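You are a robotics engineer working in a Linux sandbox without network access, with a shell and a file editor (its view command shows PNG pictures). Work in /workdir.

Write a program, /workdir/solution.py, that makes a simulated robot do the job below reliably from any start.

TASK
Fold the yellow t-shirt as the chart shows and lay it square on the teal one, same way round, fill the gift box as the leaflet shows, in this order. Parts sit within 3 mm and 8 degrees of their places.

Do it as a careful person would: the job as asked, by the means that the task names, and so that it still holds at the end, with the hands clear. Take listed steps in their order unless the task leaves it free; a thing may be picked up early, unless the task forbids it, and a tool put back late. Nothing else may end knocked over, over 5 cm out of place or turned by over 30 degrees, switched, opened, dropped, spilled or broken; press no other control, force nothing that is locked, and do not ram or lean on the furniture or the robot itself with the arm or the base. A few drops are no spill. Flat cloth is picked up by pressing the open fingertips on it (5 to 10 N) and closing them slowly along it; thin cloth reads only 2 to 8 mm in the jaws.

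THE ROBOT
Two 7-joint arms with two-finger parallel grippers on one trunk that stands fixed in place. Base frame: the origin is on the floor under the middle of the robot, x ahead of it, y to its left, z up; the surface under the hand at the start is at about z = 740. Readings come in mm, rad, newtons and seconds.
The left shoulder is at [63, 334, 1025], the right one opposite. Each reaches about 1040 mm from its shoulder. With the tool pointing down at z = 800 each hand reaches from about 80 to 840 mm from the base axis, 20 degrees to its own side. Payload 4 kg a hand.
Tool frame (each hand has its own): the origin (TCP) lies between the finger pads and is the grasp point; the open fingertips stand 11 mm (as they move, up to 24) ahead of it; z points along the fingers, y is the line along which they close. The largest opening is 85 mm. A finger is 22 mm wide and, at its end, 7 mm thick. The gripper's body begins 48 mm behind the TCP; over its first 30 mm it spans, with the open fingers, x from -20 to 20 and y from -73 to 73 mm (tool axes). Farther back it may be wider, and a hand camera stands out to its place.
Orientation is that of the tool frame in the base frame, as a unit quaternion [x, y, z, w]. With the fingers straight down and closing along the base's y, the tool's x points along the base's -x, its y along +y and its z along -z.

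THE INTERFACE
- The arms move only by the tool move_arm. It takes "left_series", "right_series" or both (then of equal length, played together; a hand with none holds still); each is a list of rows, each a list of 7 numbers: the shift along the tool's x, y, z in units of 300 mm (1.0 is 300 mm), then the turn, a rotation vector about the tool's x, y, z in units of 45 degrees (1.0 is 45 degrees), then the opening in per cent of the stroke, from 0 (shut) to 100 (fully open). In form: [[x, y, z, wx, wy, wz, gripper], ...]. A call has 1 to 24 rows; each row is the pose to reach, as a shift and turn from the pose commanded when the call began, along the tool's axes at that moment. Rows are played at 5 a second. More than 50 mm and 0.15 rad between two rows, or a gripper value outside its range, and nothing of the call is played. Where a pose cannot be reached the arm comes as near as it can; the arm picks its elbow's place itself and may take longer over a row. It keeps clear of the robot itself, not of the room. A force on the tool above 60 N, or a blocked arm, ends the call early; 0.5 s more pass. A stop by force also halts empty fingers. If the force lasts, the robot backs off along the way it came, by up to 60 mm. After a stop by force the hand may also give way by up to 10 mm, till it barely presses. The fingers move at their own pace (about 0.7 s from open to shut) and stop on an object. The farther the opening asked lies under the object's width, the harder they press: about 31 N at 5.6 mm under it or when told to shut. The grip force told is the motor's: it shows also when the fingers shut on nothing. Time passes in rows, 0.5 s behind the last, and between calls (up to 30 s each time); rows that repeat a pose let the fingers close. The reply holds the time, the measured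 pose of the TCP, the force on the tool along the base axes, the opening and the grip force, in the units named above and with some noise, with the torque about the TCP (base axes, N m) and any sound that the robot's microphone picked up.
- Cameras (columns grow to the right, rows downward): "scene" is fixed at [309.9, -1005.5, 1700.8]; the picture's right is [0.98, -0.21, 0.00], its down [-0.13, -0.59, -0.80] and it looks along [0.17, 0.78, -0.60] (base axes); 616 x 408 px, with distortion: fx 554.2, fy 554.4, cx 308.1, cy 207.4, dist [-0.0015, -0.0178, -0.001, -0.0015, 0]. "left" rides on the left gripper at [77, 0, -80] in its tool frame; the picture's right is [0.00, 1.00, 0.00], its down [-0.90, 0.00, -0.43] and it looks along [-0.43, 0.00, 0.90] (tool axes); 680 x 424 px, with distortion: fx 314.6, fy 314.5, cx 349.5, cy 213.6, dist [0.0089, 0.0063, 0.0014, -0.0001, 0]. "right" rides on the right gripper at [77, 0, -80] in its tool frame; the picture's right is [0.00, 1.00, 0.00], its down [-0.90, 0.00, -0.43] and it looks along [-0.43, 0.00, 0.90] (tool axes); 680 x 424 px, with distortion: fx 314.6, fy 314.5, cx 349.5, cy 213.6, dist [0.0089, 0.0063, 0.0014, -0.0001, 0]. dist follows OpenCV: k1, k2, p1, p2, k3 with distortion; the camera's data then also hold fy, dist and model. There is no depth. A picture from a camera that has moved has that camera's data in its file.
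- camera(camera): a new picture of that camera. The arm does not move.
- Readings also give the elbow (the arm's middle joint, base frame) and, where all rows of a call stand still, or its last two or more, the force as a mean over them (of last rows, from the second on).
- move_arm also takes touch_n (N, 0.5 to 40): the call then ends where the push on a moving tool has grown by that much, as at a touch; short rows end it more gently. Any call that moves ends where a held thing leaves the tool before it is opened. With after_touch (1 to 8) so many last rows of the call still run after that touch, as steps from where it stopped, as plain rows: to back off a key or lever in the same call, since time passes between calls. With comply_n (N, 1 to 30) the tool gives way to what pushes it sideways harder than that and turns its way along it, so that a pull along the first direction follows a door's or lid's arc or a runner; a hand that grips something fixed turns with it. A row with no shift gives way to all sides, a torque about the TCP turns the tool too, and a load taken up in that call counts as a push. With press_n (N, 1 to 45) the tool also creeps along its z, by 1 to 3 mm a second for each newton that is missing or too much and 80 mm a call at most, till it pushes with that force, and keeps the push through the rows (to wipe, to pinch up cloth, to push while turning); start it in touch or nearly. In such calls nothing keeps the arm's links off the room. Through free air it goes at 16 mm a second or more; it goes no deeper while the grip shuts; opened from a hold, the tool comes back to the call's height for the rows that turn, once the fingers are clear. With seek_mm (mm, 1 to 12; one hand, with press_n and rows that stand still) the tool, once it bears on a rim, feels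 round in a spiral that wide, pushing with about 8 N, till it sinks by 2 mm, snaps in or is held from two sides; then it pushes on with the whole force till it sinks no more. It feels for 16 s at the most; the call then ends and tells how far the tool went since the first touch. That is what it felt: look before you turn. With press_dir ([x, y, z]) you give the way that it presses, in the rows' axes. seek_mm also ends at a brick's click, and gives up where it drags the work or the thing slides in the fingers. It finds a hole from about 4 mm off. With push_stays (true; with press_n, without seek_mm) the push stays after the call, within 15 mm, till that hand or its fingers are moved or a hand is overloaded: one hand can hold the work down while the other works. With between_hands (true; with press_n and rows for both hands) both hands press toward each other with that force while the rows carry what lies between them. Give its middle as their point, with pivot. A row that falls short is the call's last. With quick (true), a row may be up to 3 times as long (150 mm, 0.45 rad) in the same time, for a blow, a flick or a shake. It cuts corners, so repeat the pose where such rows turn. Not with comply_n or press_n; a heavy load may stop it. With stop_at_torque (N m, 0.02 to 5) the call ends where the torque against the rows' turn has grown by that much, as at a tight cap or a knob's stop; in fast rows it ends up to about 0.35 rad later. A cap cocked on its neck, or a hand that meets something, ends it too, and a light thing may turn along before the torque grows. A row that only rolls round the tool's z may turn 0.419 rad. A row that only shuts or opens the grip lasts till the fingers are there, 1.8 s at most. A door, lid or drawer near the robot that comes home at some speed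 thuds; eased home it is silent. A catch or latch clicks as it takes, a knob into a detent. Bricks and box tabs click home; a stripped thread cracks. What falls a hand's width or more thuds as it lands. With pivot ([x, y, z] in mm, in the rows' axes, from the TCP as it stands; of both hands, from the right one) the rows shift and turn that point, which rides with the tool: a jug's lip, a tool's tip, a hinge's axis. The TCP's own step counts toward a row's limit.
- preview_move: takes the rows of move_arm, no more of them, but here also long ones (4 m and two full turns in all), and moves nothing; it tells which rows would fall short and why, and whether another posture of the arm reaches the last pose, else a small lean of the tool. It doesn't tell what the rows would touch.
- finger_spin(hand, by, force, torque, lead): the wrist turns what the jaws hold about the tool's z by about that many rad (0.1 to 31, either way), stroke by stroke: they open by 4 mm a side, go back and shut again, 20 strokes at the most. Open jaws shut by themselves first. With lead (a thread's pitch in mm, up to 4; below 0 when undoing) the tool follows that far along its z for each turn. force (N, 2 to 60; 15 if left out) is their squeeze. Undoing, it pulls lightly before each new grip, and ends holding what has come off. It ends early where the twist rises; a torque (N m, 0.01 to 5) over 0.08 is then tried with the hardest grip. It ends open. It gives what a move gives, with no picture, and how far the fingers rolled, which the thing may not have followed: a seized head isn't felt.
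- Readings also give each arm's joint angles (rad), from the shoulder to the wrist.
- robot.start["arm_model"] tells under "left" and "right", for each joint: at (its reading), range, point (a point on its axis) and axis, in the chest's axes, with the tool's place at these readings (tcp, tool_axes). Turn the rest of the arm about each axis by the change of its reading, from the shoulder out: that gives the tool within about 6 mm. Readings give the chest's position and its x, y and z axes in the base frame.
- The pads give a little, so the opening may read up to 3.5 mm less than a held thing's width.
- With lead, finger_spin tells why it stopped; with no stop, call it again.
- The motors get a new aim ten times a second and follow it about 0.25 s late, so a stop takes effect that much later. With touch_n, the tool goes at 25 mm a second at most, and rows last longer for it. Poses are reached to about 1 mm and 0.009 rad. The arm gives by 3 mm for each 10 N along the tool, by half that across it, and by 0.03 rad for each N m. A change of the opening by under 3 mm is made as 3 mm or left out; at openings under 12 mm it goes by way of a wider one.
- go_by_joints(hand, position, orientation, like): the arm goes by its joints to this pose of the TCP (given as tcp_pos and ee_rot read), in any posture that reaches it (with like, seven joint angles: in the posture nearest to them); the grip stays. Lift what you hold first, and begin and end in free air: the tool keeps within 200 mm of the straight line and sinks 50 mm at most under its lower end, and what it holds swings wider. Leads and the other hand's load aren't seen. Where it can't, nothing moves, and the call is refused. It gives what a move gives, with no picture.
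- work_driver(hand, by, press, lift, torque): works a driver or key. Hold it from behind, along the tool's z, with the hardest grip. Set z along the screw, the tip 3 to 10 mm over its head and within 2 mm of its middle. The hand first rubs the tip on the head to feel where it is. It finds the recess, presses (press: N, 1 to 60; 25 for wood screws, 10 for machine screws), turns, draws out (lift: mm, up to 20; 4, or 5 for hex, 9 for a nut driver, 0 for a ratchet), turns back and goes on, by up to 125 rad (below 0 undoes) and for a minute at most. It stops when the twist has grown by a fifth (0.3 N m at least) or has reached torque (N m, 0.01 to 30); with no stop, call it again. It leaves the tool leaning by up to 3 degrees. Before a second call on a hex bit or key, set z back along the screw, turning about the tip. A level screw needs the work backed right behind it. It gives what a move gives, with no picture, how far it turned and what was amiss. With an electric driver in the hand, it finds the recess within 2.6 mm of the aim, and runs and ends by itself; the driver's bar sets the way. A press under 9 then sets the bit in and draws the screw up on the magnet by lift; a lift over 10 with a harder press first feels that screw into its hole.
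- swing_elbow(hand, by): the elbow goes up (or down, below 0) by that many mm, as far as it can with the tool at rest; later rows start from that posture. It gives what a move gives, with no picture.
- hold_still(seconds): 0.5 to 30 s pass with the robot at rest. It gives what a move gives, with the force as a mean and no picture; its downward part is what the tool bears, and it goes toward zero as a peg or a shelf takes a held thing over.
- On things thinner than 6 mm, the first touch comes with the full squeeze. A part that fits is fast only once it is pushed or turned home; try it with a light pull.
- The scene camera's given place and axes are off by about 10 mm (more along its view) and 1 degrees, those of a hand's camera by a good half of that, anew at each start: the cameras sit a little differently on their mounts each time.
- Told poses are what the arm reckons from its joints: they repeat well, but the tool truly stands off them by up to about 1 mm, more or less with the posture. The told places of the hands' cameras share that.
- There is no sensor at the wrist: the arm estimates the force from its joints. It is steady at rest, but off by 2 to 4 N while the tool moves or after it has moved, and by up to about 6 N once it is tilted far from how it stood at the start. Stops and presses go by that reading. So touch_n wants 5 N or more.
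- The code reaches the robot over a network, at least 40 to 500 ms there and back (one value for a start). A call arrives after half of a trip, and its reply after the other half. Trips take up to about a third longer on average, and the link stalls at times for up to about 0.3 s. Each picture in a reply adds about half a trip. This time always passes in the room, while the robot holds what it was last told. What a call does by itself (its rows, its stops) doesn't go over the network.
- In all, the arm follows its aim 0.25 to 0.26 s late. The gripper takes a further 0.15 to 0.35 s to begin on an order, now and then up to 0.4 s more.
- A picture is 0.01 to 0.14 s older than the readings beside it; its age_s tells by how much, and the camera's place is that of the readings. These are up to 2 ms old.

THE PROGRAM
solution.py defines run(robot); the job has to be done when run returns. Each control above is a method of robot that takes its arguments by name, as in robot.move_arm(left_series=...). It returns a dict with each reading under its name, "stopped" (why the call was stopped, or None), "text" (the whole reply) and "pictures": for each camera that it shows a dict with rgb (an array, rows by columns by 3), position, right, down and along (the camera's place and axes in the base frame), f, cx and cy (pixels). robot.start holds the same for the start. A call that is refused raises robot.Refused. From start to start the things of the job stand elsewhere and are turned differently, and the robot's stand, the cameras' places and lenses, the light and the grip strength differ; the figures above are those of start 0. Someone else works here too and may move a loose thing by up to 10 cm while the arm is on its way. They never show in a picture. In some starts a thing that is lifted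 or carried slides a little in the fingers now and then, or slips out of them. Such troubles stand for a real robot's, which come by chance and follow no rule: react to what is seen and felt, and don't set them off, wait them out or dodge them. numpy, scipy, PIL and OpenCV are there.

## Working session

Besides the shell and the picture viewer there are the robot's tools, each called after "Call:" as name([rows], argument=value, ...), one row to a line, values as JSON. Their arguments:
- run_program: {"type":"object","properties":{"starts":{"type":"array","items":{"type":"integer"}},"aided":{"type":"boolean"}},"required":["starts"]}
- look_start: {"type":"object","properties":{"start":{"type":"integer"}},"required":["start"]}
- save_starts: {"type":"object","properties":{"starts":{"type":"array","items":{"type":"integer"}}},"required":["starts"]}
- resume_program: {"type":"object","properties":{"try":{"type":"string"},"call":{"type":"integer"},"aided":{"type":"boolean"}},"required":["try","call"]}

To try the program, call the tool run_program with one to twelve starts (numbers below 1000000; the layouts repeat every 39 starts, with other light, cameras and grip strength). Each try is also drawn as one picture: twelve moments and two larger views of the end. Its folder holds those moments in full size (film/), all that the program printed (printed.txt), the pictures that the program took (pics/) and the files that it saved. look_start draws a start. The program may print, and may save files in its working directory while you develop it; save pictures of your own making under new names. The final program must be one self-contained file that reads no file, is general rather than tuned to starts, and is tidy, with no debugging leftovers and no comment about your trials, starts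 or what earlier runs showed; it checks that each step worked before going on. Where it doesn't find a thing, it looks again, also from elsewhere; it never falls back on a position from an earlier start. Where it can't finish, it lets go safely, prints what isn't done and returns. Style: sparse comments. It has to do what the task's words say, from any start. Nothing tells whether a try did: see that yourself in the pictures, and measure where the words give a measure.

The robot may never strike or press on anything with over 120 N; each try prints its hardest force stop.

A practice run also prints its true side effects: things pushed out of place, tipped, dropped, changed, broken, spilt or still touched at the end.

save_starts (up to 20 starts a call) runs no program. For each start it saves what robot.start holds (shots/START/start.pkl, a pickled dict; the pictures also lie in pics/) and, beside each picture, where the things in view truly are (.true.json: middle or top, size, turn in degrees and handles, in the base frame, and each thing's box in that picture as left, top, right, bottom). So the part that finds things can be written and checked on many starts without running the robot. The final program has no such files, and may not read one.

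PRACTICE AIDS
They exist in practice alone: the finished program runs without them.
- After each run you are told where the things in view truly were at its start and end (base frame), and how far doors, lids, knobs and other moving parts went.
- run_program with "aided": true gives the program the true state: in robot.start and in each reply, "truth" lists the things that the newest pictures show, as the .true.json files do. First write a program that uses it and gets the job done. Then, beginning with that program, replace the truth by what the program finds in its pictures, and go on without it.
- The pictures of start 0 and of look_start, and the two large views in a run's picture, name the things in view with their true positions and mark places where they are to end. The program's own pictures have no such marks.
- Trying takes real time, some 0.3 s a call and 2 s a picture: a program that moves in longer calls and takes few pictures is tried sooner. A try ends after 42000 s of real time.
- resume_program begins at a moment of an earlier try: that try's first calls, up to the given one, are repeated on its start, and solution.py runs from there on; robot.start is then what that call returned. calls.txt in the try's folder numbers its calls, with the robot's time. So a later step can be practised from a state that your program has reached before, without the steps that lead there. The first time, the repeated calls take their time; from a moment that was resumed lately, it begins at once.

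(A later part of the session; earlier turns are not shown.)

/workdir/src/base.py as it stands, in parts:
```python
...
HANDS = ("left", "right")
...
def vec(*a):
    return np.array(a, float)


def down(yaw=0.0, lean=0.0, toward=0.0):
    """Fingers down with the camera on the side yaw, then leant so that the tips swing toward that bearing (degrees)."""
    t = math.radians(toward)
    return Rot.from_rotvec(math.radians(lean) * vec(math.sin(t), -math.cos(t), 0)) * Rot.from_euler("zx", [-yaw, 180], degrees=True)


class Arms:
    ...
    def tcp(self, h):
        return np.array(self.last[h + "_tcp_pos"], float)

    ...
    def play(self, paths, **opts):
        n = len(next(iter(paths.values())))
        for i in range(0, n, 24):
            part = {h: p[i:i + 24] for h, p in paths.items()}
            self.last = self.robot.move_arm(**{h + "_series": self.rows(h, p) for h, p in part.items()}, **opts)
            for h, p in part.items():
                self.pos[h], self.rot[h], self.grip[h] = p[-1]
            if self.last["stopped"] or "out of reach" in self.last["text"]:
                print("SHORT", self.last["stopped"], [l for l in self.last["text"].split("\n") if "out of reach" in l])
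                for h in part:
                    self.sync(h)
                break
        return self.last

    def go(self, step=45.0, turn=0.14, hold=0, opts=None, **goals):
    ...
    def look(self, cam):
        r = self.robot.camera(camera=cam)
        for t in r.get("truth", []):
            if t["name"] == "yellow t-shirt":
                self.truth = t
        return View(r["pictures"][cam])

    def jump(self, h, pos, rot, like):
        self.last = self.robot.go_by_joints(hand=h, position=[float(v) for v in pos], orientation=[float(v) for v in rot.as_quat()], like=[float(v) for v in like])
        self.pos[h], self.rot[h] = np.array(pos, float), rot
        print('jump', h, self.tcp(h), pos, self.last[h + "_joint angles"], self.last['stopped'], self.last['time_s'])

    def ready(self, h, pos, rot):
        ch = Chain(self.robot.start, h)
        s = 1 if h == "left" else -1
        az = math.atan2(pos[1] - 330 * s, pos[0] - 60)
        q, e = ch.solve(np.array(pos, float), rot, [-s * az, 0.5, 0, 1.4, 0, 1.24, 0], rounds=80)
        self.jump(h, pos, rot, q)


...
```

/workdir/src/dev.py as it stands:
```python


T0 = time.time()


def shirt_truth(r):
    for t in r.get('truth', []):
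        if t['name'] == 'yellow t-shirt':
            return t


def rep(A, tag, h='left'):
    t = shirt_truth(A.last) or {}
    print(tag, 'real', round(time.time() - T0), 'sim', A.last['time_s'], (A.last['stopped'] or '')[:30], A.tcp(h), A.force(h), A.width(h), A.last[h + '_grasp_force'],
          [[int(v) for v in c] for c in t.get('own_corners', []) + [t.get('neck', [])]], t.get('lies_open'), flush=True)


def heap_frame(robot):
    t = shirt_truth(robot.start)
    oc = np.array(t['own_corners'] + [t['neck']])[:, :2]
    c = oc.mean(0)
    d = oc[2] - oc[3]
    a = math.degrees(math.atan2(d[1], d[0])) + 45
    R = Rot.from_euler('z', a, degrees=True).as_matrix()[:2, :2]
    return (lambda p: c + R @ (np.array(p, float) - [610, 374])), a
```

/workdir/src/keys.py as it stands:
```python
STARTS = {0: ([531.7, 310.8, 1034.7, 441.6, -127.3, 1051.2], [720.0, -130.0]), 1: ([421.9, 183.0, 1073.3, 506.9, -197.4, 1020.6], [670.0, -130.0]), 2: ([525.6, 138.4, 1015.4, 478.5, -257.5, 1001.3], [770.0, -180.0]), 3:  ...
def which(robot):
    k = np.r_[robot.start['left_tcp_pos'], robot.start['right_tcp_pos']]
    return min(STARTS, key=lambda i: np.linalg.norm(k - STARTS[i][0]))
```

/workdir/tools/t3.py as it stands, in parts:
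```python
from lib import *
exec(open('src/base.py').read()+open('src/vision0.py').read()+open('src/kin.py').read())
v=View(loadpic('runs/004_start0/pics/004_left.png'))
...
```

View /workdir/view/a.png

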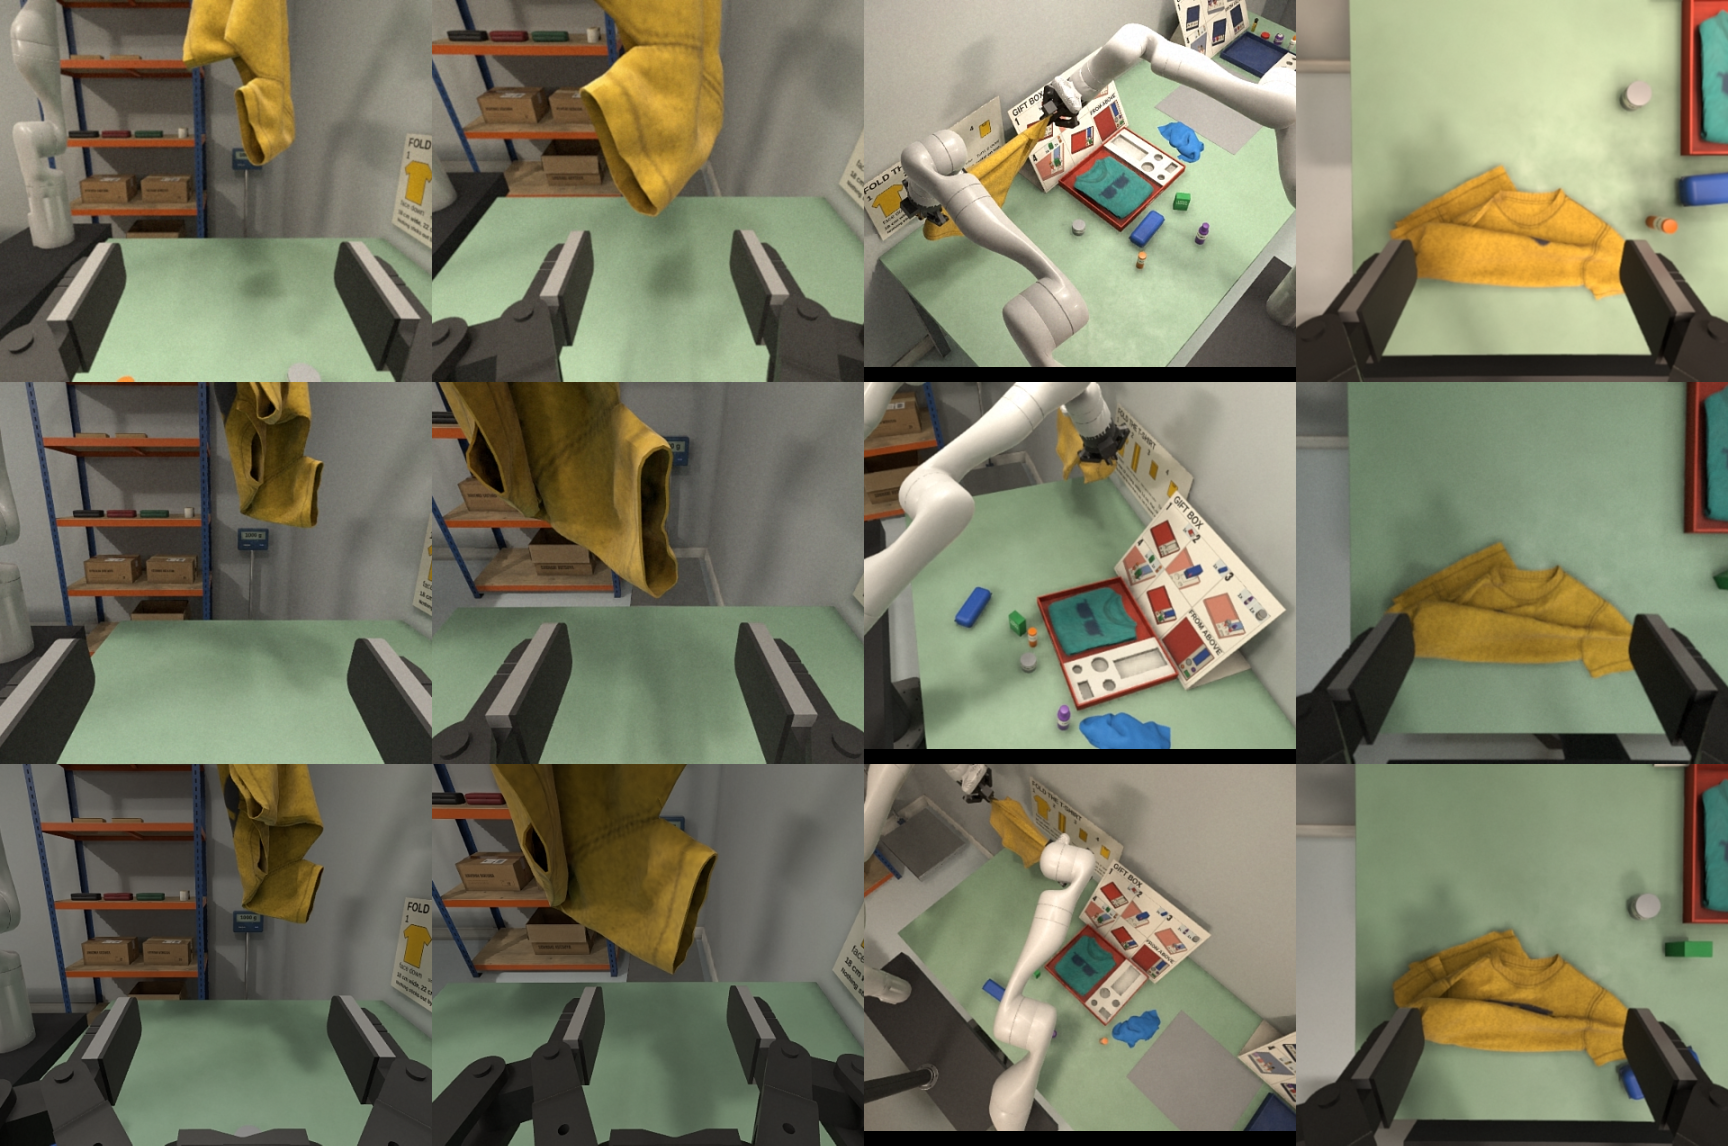

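```bash
cd /workdir; python3 - <<'E'
s=open('src/dev.py').read()
s=s.replace("T0 = time.time()\n","T0 = time.time()\n\n\ndef log(*a):\n    with open('log.txt', 'a') as f:\n        print(*a, file=f)\n")
s=s.replace("    print(tag, 'real'","    log(tag, 'real'").replace(", flush=True","")
open('src/dev.py','w').write(s)
s=open('src/base.py').read()
s=s.replace('print("SHORT"','log("SHORT"').replace("        print('jump', h, self.tcp(h), pos, self.last[h + \"_joint angles\"], self.last['stopped'], self.last['time_s'])\n","")
s+='''

def lean_for(h, p, least=-40):
    """Bearing from the shoulder to p, and the lean nearest to upright at which the arm reaches it with ease."""
    d = np.array(p, float) - vec(60, 330 if h == "left" else -330, 1025)
    r = math.hypot(d[0], d[1])
    for lean in sorted(range(least, 110, 2), key=abs):
        a = math.radians(lean)
        u, v = r - 310 * math.sin(a), d[2] + 310 * math.cos(a)
        c = (u * u + v * v - 421 ** 2 - 314 ** 2) / (2 * 421 * 314)
        if math.cos(2.35) < c < math.cos(0.5):
            q4 = math.acos(c)
            q2 = math.atan2(u, v) - math.atan2(314 * math.sin(q4), 421 + 314 * c)
            if abs(math.pi - a - q2 - q4) < 1.85:
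                return lean, math.degrees(math.atan2(d[1], d[0]))
    return 80, math.degrees(math.atan2(d[1], d[0]))


def easy(h, p, yaw, least=-40):
    return down(yaw, *lean_for(h, p, least))
'''
open('src/base.py','w').write(s)
E
cat > src/exp7.py <<'E'

def squeeze(A, hs):
    for k in range(4):
        for h in hs: rep(A, 'squeeze', h)
        weak = [h for h in hs if A.last[h + '_grasp_force'] < 12]
        if not weak:
            return
        A.play({h: [(A.pos[h], A.rot[h], g) for g in (4, 0)] for h in weak})

def run(robot):
    A = Arms(robot)
    H, a = heap_frame(robot)
    n = which(robot); bx, by = STARTS[n][1]
    k = [12, 25, 31, 26].index(n)
    yc = by + 470; front = bx - 470
    p = H((532, 404))
    A.ready('left', [*p, 950], down(-10 + a))
    A.ready('right', [520, -200, 1050], down(0))
    A.go(right=([540, yc-420, 1030], down(90, 100, 90)), left=([*p, 800], None, 40))
    A.go(left=([*p, 766.5], None, 40), step=20); rep(A, 'down')
    q, r = A.pos['left'], A.rot['left']
    A.play({'left': [(q, r, g) for g in [[0], [30, 20, 0], [0], [28, 15, 0]][k]]}); rep(A, 'shut')
    A.go(left=(q + vec(0, 0, 6), None))
    squeeze(A, ['left'])
    A.go(left=([*p, 1000], None)); rep(A, 'up')
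    yaw = [-75, 20][k % 2]
    A.go(left=([540, yc-40, 1380], down(yaw, 45, yaw*0.25)), hold=8); rep(A, 'lift')
    A.look('right')
    c = np.array(A.truth['own_corners'][2])
    g = c + vec(0, 5 if k % 2 else 12, 20)
    A.go(right=(g - vec(0, 100, -15), down(90, 80, 90), 70)); A.look('right')
    c = np.array(A.truth['own_corners'][2])
    g = c + vec(0, 5 if k % 2 else 12, 20)
    A.go(right=(g, None), step=35, hold=1); A.look('right')
    A.go(right=(None, None, 0)); squeeze(A, ['right'])
    xs = front + 520
    A.go(left=([600, yc + 130, 1280], down(-90, 30, -20)), right=([600, yc - 150, 1080], down(90, 50, 70)))
    half = 200
    def two(x, z, half, yl=-90, yr=90, **kw):
        pl, pr = [x, yc + half, z], [x, yc - half, z]
        A.go(left=(pl, easy('left', pl, yl)), right=(pr, easy('right', pr, yr)), **kw)
    two(xs, 1100, half, hold=2); rep(A, 'spread'); rep(A, 'spread', 'right')
    A.look('scene')
    two(xs - 30, 1020, half, step=35)
    two(xs - 300, 830, half, step=40)
    two(front + 120, 790, half, step=40); rep(A, 'laid')
    A.go(left=(None, None, 50), right=(None, None, 50))
    A.go(left=(A.pos['left'] + vec(0, 20, 120), None), right=(A.pos['right'] + vec(0, -20, 120), None))
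    A.go(left=([front+260, yc, 1120], down(0, 25, 0), 100), right=([480, yc-350, 1000], down(30))); rep(A, 'look')
    A.look('left')
    c = np.array(A.truth['own_corners'])
    cs = sorted(c[:2], key=lambda p: -p[1])
    u = (cs[0] - cs[1]); u[2] = 0; u /= np.linalg.norm(u); v = vec(-u[1], u[0], 0)
    pl, pr = cs[0] - u * 14 + v * 10, cs[1] + u * 14 + v * 10
    ll, bl = lean_for('left', [*pl[:2], 766]); lr, br = lean_for('right', [*pr[:2], 766])
    def at(p, lean, b, dz):
        s, c = math.sin(math.radians(lean)), math.cos(math.radians(lean))
        off = 24 * s - (8 * c if lean > 5 else 0)
        return vec(p[0] - off * math.cos(math.radians(b)), p[1] - off * math.sin(math.radians(b)), 742 + 24 * c + 8 * abs(s) + dz), down(b, lean, b)
    log('leans', ll, bl, lr, br)
    A.go(left=(*at(pl, ll, bl, 40), 40), right=(*at(pr, lr, br, 40), 40))
    A.go(left=at(pl, ll, bl, 0), right=at(pr, lr, br, 0), step=20); rep(A, 'down'); rep(A, 'down', 'right')
    A.go(left=(None, None, 0), right=(None, None, 0))
    A.go(left=(A.pos['left'] + vec(0, 0, 6), None), right=(A.pos['right'] + vec(0, 0, 6), None)); squeeze(A, HANDS)
    A.look('left'); A.look('right')
    half = 122
    two(front + 300, 1000, half, -20, 40)
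    two(max(front + 60, 330), 1200, half, -20, 40, hold=3); rep(A, 'hang'); rep(A, 'hang', 'right')
    A.look('scene')
    two(max(front + 100, 370), 1090, half, -20, 40, step=35)
    two(front + 420, 830, half, -10, 35, step=40)
    two(front + 500, 785, half, -10, 35, step=40); rep(A, 'laid')
    A.go(left=(None, None, 50), right=(None, None, 50))
    A.go(left=(A.pos['left'] + vec(0, 20, 120), None), right=(A.pos['right'] + vec(0, -20, 120), None))
    A.go(left=([front+270, yc, 1150], down(0, 25, 0), 100), right=([480, yc-400, 1000], down(30))); rep(A, 'look')
    A.look('left')
E
cat src/base.py src/vision0.py src/kin.py src/dev.py src/keys.py src/exp7.py > solution.py; python3 -c "import solution"
```

```text
(no output)
```

Call:
run_program(starts=[12,25,31,26], aided=true)

```text
start 12: the program ran to its end; ended at 106 s after 40 calls; force stops 0; side effects: none; picture: runs/011_start12/film.png
truly, at the start (base frame, mm): yellow t-shirt middle [606.0, 87.0, 761.0], its own corners (two of the hem, then the upper outer ends) [[570.0, 83.0, 750.0], [597.0, 90.0, 741.0], [630.0, 37.0, 741.0], [527.0, 146.0, 741.0]], the middle of its top edge [641.0, 136.0, 743.0], 23% lying open; small glasses case middle [484.0, -270.0, 759.0], turned 5.0 degrees; strap tin middle [635.0, -130.0, 757.0], turned -144.0 degrees; lens mist bottle middle [350.0, -355.0, 783.0], turned -93.0 degrees; sun stick middle [426.0, -165.0, 771.0], turned -84.0 degrees; wipes box middle [465.0, -416.0, 770.0], turned 37.0 degrees; folded teal t-shirt middle [667.0, -325.0, 754.0], turned -90.0 degrees; gift box middle [670.0, -380.0, 754.0], turned -90.0 degrees
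truly, at the end (base frame, mm): yellow t-shirt middle [488.0, 82.0, 747.0], its own corners (two of the hem, then the upper outer ends) [[705.0, 222.0, 750.0], [712.0, -55.0, 742.0], [407.0, -63.0, 741.0], [382.0, 273.0, 741.0]], the middle of its top edge [328.0, 64.0, 742.0], 83% lying open; small glasses case middle [484.0, -270.0, 759.0], turned 5.0 degrees; strap tin middle [635.0, -130.0, 757.0], turned -144.0 degrees; lens mist bottle middle [350.0, -355.0, 783.0], turned -93.0 degrees; sun stick middle [426.0, -165.0, 771.0], turned -84.0 degrees; wipes box middle [465.0, -416.0, 770.0], turned 37.0 degrees; folded teal t-shirt middle [667.0, -325.0, 754.0], turned -90.0 degrees; gift box middle [670.0, -380.0, 754.0], turned -90.0 degrees; blue cloth middle [616.0, -642.0, 762.0], its own corners [[629.0, -695.0, 740.0], [728.0, -647.0, 740.0], [671.0, -696.0, 771.0], [580.0, -575.0, 740.0]], 20% lying open

start 25: the program ran to its end; ended at 95 s after 42 calls; force stops 0; side effects: none; picture: runs/011_start25/film.png
truly, at the start (base frame, mm): yellow t-shirt middle [724.0, 265.0, 761.0], its own corners (two of the hem, then the upper outer ends) [[690.0, 274.0, 750.0], [717.0, 272.0, 741.0], [727.0, 209.0, 741.0], [674.0, 349.0, 741.0]], the middle of its top edge [776.0, 296.0, 743.0], 23% lying open; small glasses case middle [413.0, -37.0, 759.0], turned -40.0 degrees; strap tin middle [513.0, -250.0, 757.0], turned -79.0 degrees; lens mist bottle middle [548.0, -415.0, 783.0], turned -48.0 degrees; sun stick middle [541.0, -192.0, 771.0], turned 50.0 degrees; wipes box middle [515.0, -137.0, 770.0], turned 117.0 degrees; blue cloth middle [666.0, -492.0, 762.0], its own corners [[679.0, -545.0, 740.0], [778.0, -497.0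, 740.0], [721.0, -546.0, 771.0], [630.0, -425.0, 740.0]], 20% lying open; folded teal t-shirt middle [717.0, -175.0, 754.0], turned -90.0 degrees; gift box middle [720.0, -230.0, 754.0], turned -90.0 degrees
truly, at the end (base frame, mm): yellow t-shirt middle [537.0, 234.0, 744.0], its own corners (two of the hem, then the upper outer ends) [[758.0, 399.0, 742.0], [762.0, 97.0, 745.0], [460.0, 59.0, 741.0], [410.0, 447.0, 761.0]], the middle of its top edge [339.0, 224.0, 742.0], 94% lying open; small glasses case middle [413.0, -37.0, 759.0], turned -40.0 degrees; strap tin middle [513.0, -250.0, 757.0], turned -79.0 degrees; lens mist bottle middle [548.0, -415.0, 783.0], turned -48.0 degrees; sun stick middle [541.0, -192.0, 771.0], turned 50.0 degrees; wipes box middle [515.0, -137.0, 770.0], turned 117.0 degrees; folded teal t-shirt middle [717.0, -175.0, 754.0], turned -90.0 degrees; gift box middle [720.0, -230.0, 754.0], turned -90.0 degrees; blue cloth middle [666.0, -492.0, 762.0], its own corners [[679.0, -545.0, 740.0], [778.0, -497.0, 740.0], [721.0, -546.0, 771.0], [630.0, -425.0, 740.0]], 20% lying open

start 31: the program ran to its end; ended at 121 s after 44 calls; force stops 0; side effects: none; picture: runs/011_start31/film.png
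truly, at the start (base frame, mm): yellow t-shirt middle [640.0, 325.0, 761.0], its own corners (two of the hem, then the upper outer ends) [[605.0, 331.0, 750.0], [632.0, 331.0, 741.0], [649.0, 270.0, 741.0], [582.0, 404.0, 741.0]], the middle of its top edge [688.0, 362.0, 743.0], 23% lying open; small glasses case middle [374.0, 0.0, 759.0], turned -169.0 degrees; strap tin middle [469.0, -21.0, 757.0], turned 175.0 degrees; lens mist bottle middle [493.0, -280.0, 783.0], turned 17.0 degrees; sun stick middle [531.0, -152.0, 771.0], turned -82.0 degrees; wipes box middle [511.0, 50.0, 770.0], turned 100.0 degrees; gift box middle [720.0, -130.0, 754.0], turned -90.0 degrees; blue cloth middle [666.0, -392.0, 762.0], its own corners [[679.0, -445.0, 740.0], [778.0, -397.0, 740.0], [721.0, -446.0, 771.0], [630.0, -325.0, 740.0]], 20% lying open; folded teal t-shirt middle [717.0, -75.0, 754.0], turned -90.0 degrees
truly, at the end (base frame, mm): yellow t-shirt middle [542.0, 338.0, 745.0], its own corners (two of the hem, then the upper outer ends) [[751.0, 504.0, 742.0], [764.0, 202.0, 744.0], [486.0, 162.0, 741.0], [439.0, 489.0, 741.0]], the middle of its top edge [356.0, 321.0, 742.0], 88% lying open; small glasses case middle [374.0, 0.0, 759.0], turned -169.0 degrees; strap tin middle [469.0, -21.0, 757.0], turned 175.0 degrees; lens mist bottle middle [493.0, -280.0, 783.0], turned 17.0 degrees; sun stick middle [531.0, -152.0, 771.0], turned -82.0 degrees; wipes box middle [511.0, 50.0, 770.0], turned 100.0 degrees; folded teal t-shirt middle [717.0, -75.0, 754.0], turned -90.0 degrees; gift box middle [720.0, -130.0, 754.0], turned -90.0 degrees; blue cloth middle [666.0, -392.0, 762.0], its own corners [[679.0, -445.0, 740.0], [778.0, -397.0, 740.0], [721.0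, -446.0, 771.0], [630.0, -325.0, 740.0]], 20% lying open

start 26: the program ran to its end; ended at 114 s after 48 calls; force stops 0; side effects: none; picture: runs/011_start26/film.png
truly, at the start (base frame, mm): yellow t-shirt middle [593.0, 250.0, 761.0], its own corners (two of the hem, then the upper outer ends) [[558.0, 247.0, 750.0], [584.0, 254.0, 741.0], [615.0, 199.0, 741.0], [518.0, 312.0, 741.0]], the middle of its top edge [631.0, 297.0, 743.0], 23% lying open; small glasses case middle [474.0, 4.0, 759.0], turned 9.0 degrees; strap tin middle [441.0, -217.0, 757.0], turned 93.0 degrees; lens mist bottle middle [359.0, -90.0, 783.0], turned 38.0 degrees; sun stick middle [458.0, -292.0, 771.0], turned -107.0 degrees; wipes box middle [365.0, 37.0, 770.0], turned 138.0 degrees; folded teal t-shirt middle [667.0, -125.0, 754.0], turned -90.0 degrees; gift box middle [670.0, -180.0, 754.0], turned -90.0 degrees; blue cloth middle [616.0, -442.0, 762.0], its own corners [[629.0, -495.0, 740.0], [728.0, -447.0, 740.0], [671.0, -496.0, 771.0], [580.0, -375.0, 740.0]], 20% lying open
truly, at the end (base frame, mm): yellow t-shirt middle [491.0, 292.0, 746.0], its own corners (two of the hem, then the upper outer ends) [[711.0, 431.0, 744.0], [712.0, 140.0, 744.0], [423.0, 101.0, 741.0], [353.0, 425.0, 762.0]], the middle of its top edge [302.0, 295.0, 743.0], 88% lying open; small glasses case middle [474.0, 4.0, 759.0], turned 9.0 degrees; strap tin middle [441.0, -217.0, 757.0], turned 93.0 degrees; lens mist bottle middle [359.0, -90.0, 783.0], turned 38.0 degrees; sun stick middle [458.0, -292.0, 771.0], turned -107.0 degrees; wipes box middle [365.0, 37.0, 770.0], turned 138.0 degrees; folded teal t-shirt middle [667.0, -125.0, 754.0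], turned -90.0 degrees; gift box middle [670.0, -180.0, 754.0], turned -90.0 degrees; blue cloth middle [616.0, -442.0, 762.0], its own corners [[629.0, -495.0, 740.0], [728.0, -447.0, 740.0], [671.0, -496.0, 771.0], [580.0, -375.0, 740.0]], 20% lying open
```

```bash
cd /workdir; ls runs/011_start12 .; cat runs/011_start12/log.txt | cut -c1-210
```

```text
.:
pics
runs
shots
solution.py
src
start0
tools
view

runs/011_start12:
calls.txt
film
film.png
log.txt
pics
printed.txt
solution.py
down real 21 sim 22.9  [516.4 130.7 766.9] [-1.9 -1.2  1.1] 33.9 0.1 [[570, 83, 750], [597, 90, 741], [630, 37, 741], [527, 146, 740], [641, 136, 743]] 0.23
shut real 115 sim 28.8  [516.2 130.7 768.3] [-1.9 -0.8  4. ] 5.9 16.0 [[570, 83, 750], [596, 90, 741], [630, 37, 741], [524, 132, 740], [640, 136, 743]] 0.22
squeeze real 133 sim 30.0  [516.2 130.9 772.6] [-1.3  0.6 -2.6] 5.9 16.2 [[570, 83, 750], [596, 90, 741], [630, 37, 741], [524, 131, 741], [640, 136, 743]] 0.22
up real 170 sim 32.9  [515.8 130.5 999.2] [-2.  -1.4 -1.7] 5.9 15.9 [[550, 97, 744], [594, 100, 741], [630, 37, 741], [525, 129, 964], [574, 144, 756]] 0.18
lift real 232 sim 38.3  [ 539.8   50.2 1379.8] [-0.9 -1.5 -6.1] 4.7 35.7 [[538, -1, 1091], [622, 9, 940], [555, 37, 936], [562, 38, 1354], [541, -36, 1138]] 0.11
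squeeze real 390 sim 50.5  [557.   51.  955.9] [-0.9 -3.2  0.9] 2.7 14.3 [[540, 1, 1091], [621, 10, 939], [553, 30, 936], [562, 38, 1354], [541, -34, 1137]] 0.11
spread real 463 sim 55.1  [ 720.   290.  1099.5] [-0.9 -0.7 -1.5] 4.7 36.1 [[806, 231, 799], [720, -51, 787], [711, -134, 1112], [728, 284, 1064], [680, 58, 972]] 0.23
spread real 463 sim 55.1  [ 719.7 -109.6 1099.8] [-0.9 -2.7  0.1] 2.7 14.0 [[806, 231, 799], [720, -51, 787], [711, -134, 1112], [728, 284, 1064], [680, 58, 972]] 0.23
laid real 572 sim 61.9  [319.8 290.1 790.3] [-0.3  0.  -0.6] 4.3 35.8 [[605, 278, 742], [624, -43, 751], [316, -133, 807], [319, 284, 752], [342, 45, 742]] 0.69
look real 606 sim 68.9  [ 460.1   89.9 1119.7] [-0.9 -0.6 -1.9] 85.0 0.1 [[604, 278, 742], [624, -43, 751], [282, -127, 741], [324, 289, 741], [342, 45, 742]] 0.73
leans 0 -7.09690818614596 0 28.501262513122967
down real 612 sim 74.6  [594.8 262.9 766.8] [-0.7 -1.5 -2.1] 33.9 0.0 [[604, 278, 742], [623, -43, 742], [282, -127, 741], [324, 289, 741], [342, 45, 742]] 0.73
down real 612 sim 74.6  [613.4 -29.5 766.6] [ 0.1 -2.4  1.7] 33.9 0.0 [[604, 278, 742], [623, -43, 742], [282, -127, 741], [324, 289, 741], [342, 45, 742]] 0.73
squeeze real 697 sim 83.1  [595.  263.  771.5] [-2.7 -2.9 -2.3] 2.0 35.4 [[603, 262, 746], [616, -28, 747], [286, -130, 741], [326, 290, 741], [342, 45, 742]] 0.72
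squeeze real 697 sim 83.1  [613.4 -29.3 771.6] [-1.1 -1.2  1.5] 3.1 35.7 [[603, 262, 746], [616, -28, 747], [286, -130, 741], [326, 290, 741], [342, 45, 742]] 0.72
hang real 753 sim 89.5  [ 330.1  212.8 1199.4] [-1.7 -1.5 -1.5] 2.0 36.1 [[338, 210, 1174], [333, -31, 1175], [356, -69, 850], [347, 279, 847], [307, 69, 777]] 0.2
hang real 753 sim 89.5  [ 330.2  -32.5 1200. ] [-0.3 -2.6 -0.6] 3.1 35.6 [[338, 210, 1174], [333, -31, 1175], [356, -69, 850], [347, 279, 847], [307, 69, 777]] 0.2
laid real 809 sim 97.3  [700.  212.2 784.5] [-1.3 -1.2 -5.4] 2.0 35.6 [[708, 211, 759], [703, -31, 761], [407, -63, 741], [382, 273, 741], [328, 64, 742]] 0.82
look real 826 sim 105.0  [ 470.3   90.4 1149.2] [-0.9 -1.1 -0.9] 85.0 0.1 [[705, 222, 750], [712, -55, 742], [407, -63, 741], [382, 273, 741], [328, 64, 742]] 0.83
```

```bash
cd /workdir; ls; ls runs; cat src/base.py; cat src/vision0.py; cat src/dev.py
```

```text
pics
runs
shots
solution.py
src
start0
tools
view
002_start1
004_start0
005_start0
006_start0
007_start0
008_start0
008_start10
008_start4
009_start0
010_start11
010_start12
010_start16
010_start25
010_start26
010_start30
010_start31
010_start32
011_start12
011_start25
011_start26
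011_start31
import math
import time

import cv2
import numpy as np
from scipy.spatial.transform import Rotation as Rot, Slerp

HANDS = ("left", "right")
DOWN = Rot.from_quat([0, 1, 0, 0])


def vec(*a):
    return np.array(a, float)


def down(yaw=0.0, lean=0.0, toward=0.0):
    """Fingers down with the camera on the side yaw, then leant so that the tips swing toward that bearing (degrees)."""
    t = math.radians(toward)
    return Rot.from_rotvec(math.radians(lean) * vec(math.sin(t), -math.cos(t), 0)) * Rot.from_euler("zx", [-yaw, 180], degrees=True)


class Arms:
    def __init__(self, robot):
        self.robot = robot
        self.last = robot.start
        self.pos, self.rot, self.grip = {}, {}, {}
        for h in HANDS:
            self.sync(h)
            self.grip[h] = min(100.0, self.width(h) / 0.85)

    def sync(self, h):
        self.pos[h] = self.tcp(h)
        self.rot[h] = Rot.from_quat(self.last[h + "_ee_rot"])

    def tcp(self, h):
        return np.array(self.last[h + "_tcp_pos"], float)

    def width(self, h):
        return float(self.last[h + "_gripper_width"])

    def force(self, h):
        return np.array(self.last[h + "_contact_force"], float)

    def rows(self, h, poses):
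        inv = self.rot[h].inv()
        return [[*map(float, inv.apply(p - self.pos[h]) / 300), *map(float, (inv * r).as_rotvec() / (math.pi / 4)), float(g)]
                for p, r, g in poses]

    def play(self, paths, **opts):
        n = len(next(iter(paths.values())))
        for i in range(0, n, 24):
            part = {h: p[i:i + 24] for h, p in paths.items()}
            self.last = self.robot.move_arm(**{h + "_series": self.rows(h, p) for h, p in part.items()}, **opts)
            for h, p in part.items():
                self.pos[h], self.rot[h], self.grip[h] = p[-1]
            if self.last["stopped"] or "out of reach" in self.last["text"]:
                log("SHORT", self.last["stopped"], [l for l in self.last["text"].split("\n") if "out of reach" in l])
                for h in part:
                    self.sync(h)
                break
        return self.last

    def go(self, step=45.0, turn=0.14, hold=0, opts=None, **goals):
        ends = {}
        for h, g in goals.items():
            p, r, w = (list(g) + [None, None])[:3]
            ends[h] = (self.pos[h] if p is None else np.array(p, float), self.rot[h] if r is None else r, self.grip[h] if w is None else w)
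        n = max(max(math.ceil(np.linalg.norm(p - self.pos[h]) / step), math.ceil((self.rot[h].inv() * r).magnitude() / turn), 1)
                for h, (p, r, w) in ends.items())
        paths = {}
        for h, (p, r, w) in ends.items():
            s = Slerp([0, 1], Rot.concatenate([self.rot[h], r]))
            paths[h] = [(self.pos[h] + (p - self.pos[h]) * k / n, s(k / n), w) for k in range(1, n + 1)]
            paths[h] += [paths[h][-1]] * hold
        return self.play(paths, **(opts or {}))

    def look(self, cam):
        r = self.robot.camera(camera=cam)
        for t in r.get("truth", []):
            if t["name"] == "yellow t-shirt":
                self.truth = t
        return View(r["pictures"][cam])

    def jump(self, h, pos, rot, like):
        self.last = self.robot.go_by_joints(hand=h, position=[float(v) for v in pos], orientation=[float(v) for v in rot.as_quat()], like=[float(v) for v in like])
        self.pos[h], self.rot[h] = np.array(pos, float), rot

    def ready(self, h, pos, rot):
        ch = Chain(self.robot.start, h)
        s = 1 if h == "left" else -1
        az = math.atan2(pos[1] - 330 * s, pos[0] - 60)
        q, e = ch.solve(np.array(pos, float), rot, [-s * az, 0.5, 0, 1.4, 0, 1.24, 0], rounds=80)
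        self.jump(h, pos, rot, q)


def aim(eye, target, up=(0, 0, 1)):
    """Tool pose that puts the hand's camera at eye, looking at target."""
    eye = np.array(eye, float)
    a = np.array(target, float) - eye
    a /= np.linalg.norm(a)
    r = np.cross(a, up)
    r /= np.linalg.norm(r)
    cam = np.array([r, np.cross(a, r), a]).T
    mount = np.array([[0, 1, 0], [-0.903, 0, -0.43], [-0.43, 0, 0.903]]).T
    rot = Rot.from_matrix(cam @ mount.T)
    return eye - rot.apply([77, 0, -80]), rot


def lean_for(h, p, least=-40):
    """Bearing from the shoulder to p, and the lean nearest to upright at which the arm reaches it with ease."""
    d = np.array(p, float) - vec(60, 330 if h == "left" else -330, 1025)
    r = math.hypot(d[0], d[1])
    for lean in sorted(range(least, 110, 2), key=abs):
        a = math.radians(lean)
        u, v = r - 310 * math.sin(a), d[2] + 310 * math.cos(a)
        c = (u * u + v * v - 421 ** 2 - 314 ** 2) / (2 * 421 * 314)
        if math.cos(2.35) < c < math.cos(0.5):
            q4 = math.acos(c)
            q2 = math.atan2(u, v) - math.atan2(314 * math.sin(q4), 421 + 314 * c)
            if abs(math.pi - a - q2 - q4) < 1.85:
                return lean, math.degrees(math.atan2(d[1], d[0]))
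    return 80, math.degrees(math.atan2(d[1], d[0]))


def easy(h, p, yaw, least=-40):
    return down(yaw, *lean_for(h, p, least))


class View:
    def __init__(self, pic):
        self.rgb = np.ascontiguousarray(pic["rgb"])
        self.eye = np.array(pic["position"], float)
        self.axes = np.array([pic["right"], pic["down"], pic["along"]], float)
        self.K = np.array([[pic["f"], 0, pic["cx"]], [0, pic.get("fy", pic["f"]), pic["cy"]], [0, 0, 1.0]])
        self.dist = np.array(pic.get("dist", np.zeros(5)), float)

    def project(self, pts):
        c = (np.asarray(pts, float) - self.eye) @ self.axes.T
        z = np.where(c[..., 2] > 1, c[..., 2], np.nan)
        x, y = c[..., 0] / z, c[..., 1] / z
        r2 = x * x + y * y
        r2 = np.where(r2 < 3.5, r2, np.nan)
        k1, k2, p1, p2, k3 = self.dist
        g = 1 + r2 * (k1 + r2 * (k2 + r2 * k3))
        u = x * g + 2 * p1 * x * y + p2 * (r2 + 2 * x * x)
        v = y * g + p1 * (r2 + 2 * y * y) + 2 * p2 * x * y
        return np.nan_to_num(np.stack([u * self.K[0, 0] + self.K[0, 2], v * self.K[1, 1] + self.K[1, 2]], -1), nan=-1e4)

    def rays(self, px):
        n = cv2.undistortPoints(np.asarray(px, float).reshape(-1, 1, 2), self.K, self.dist).reshape(-1, 2)
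        return np.c_[n, np.ones(len(n))] @ self.axes

    def on_plane(self, px, z):
        d = self.rays(px)
        return self.eye + d * ((z - self.eye[2]) / d[:, 2])[:, None]

    def plan(self, z, xr, yr, res=1.0, img=None):
        X, Y = np.meshgrid(np.arange(xr[1], xr[0], -res), np.arange(yr[1], yr[0], -res), indexing="ij")
        uv = self.project(np.stack([X, Y, np.full_like(X, z)], -1)).astype(np.float32)
        return cv2.remap(self.rgb if img is None else img, uv[..., 0], uv[..., 1], cv2.INTER_LINEAR)


T0 = time.time()


def log(*a):
    with open('log.txt', 'a') as f:
        print(*a, file=f)


def shirt_truth(r):
    for t in r.get('truth', []):
        if t['name'] == 'yellow t-shirt':
            return t


def rep(A, tag, h='left'):
    t = shirt_truth(A.last) or {}
    log(tag, 'real', round(time.time() - T0), 'sim', A.last['time_s'], (A.last['stopped'] or '')[:30], A.tcp(h), A.force(h), A.width(h), A.last[h + '_grasp_force'],
          [[int(v) for v in c] for c in t.get('own_corners', []) + [t.get('neck', [])]], t.get('lies_open'))


def heap_frame(robot):
    t = shirt_truth(robot.start)
    oc = np.array(t['own_corners'] + [t['neck']])[:, :2]
    c = oc.mean(0)
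    d = oc[2] - oc[3]
    a = math.degrees(math.atan2(d[1], d[0])) + 45
    R = Rot.from_euler('z', a, degrees=True).as_matrix()[:2, :2]
    return (lambda p: c + R @ (np.array(p, float) - [610, 374])), a
```

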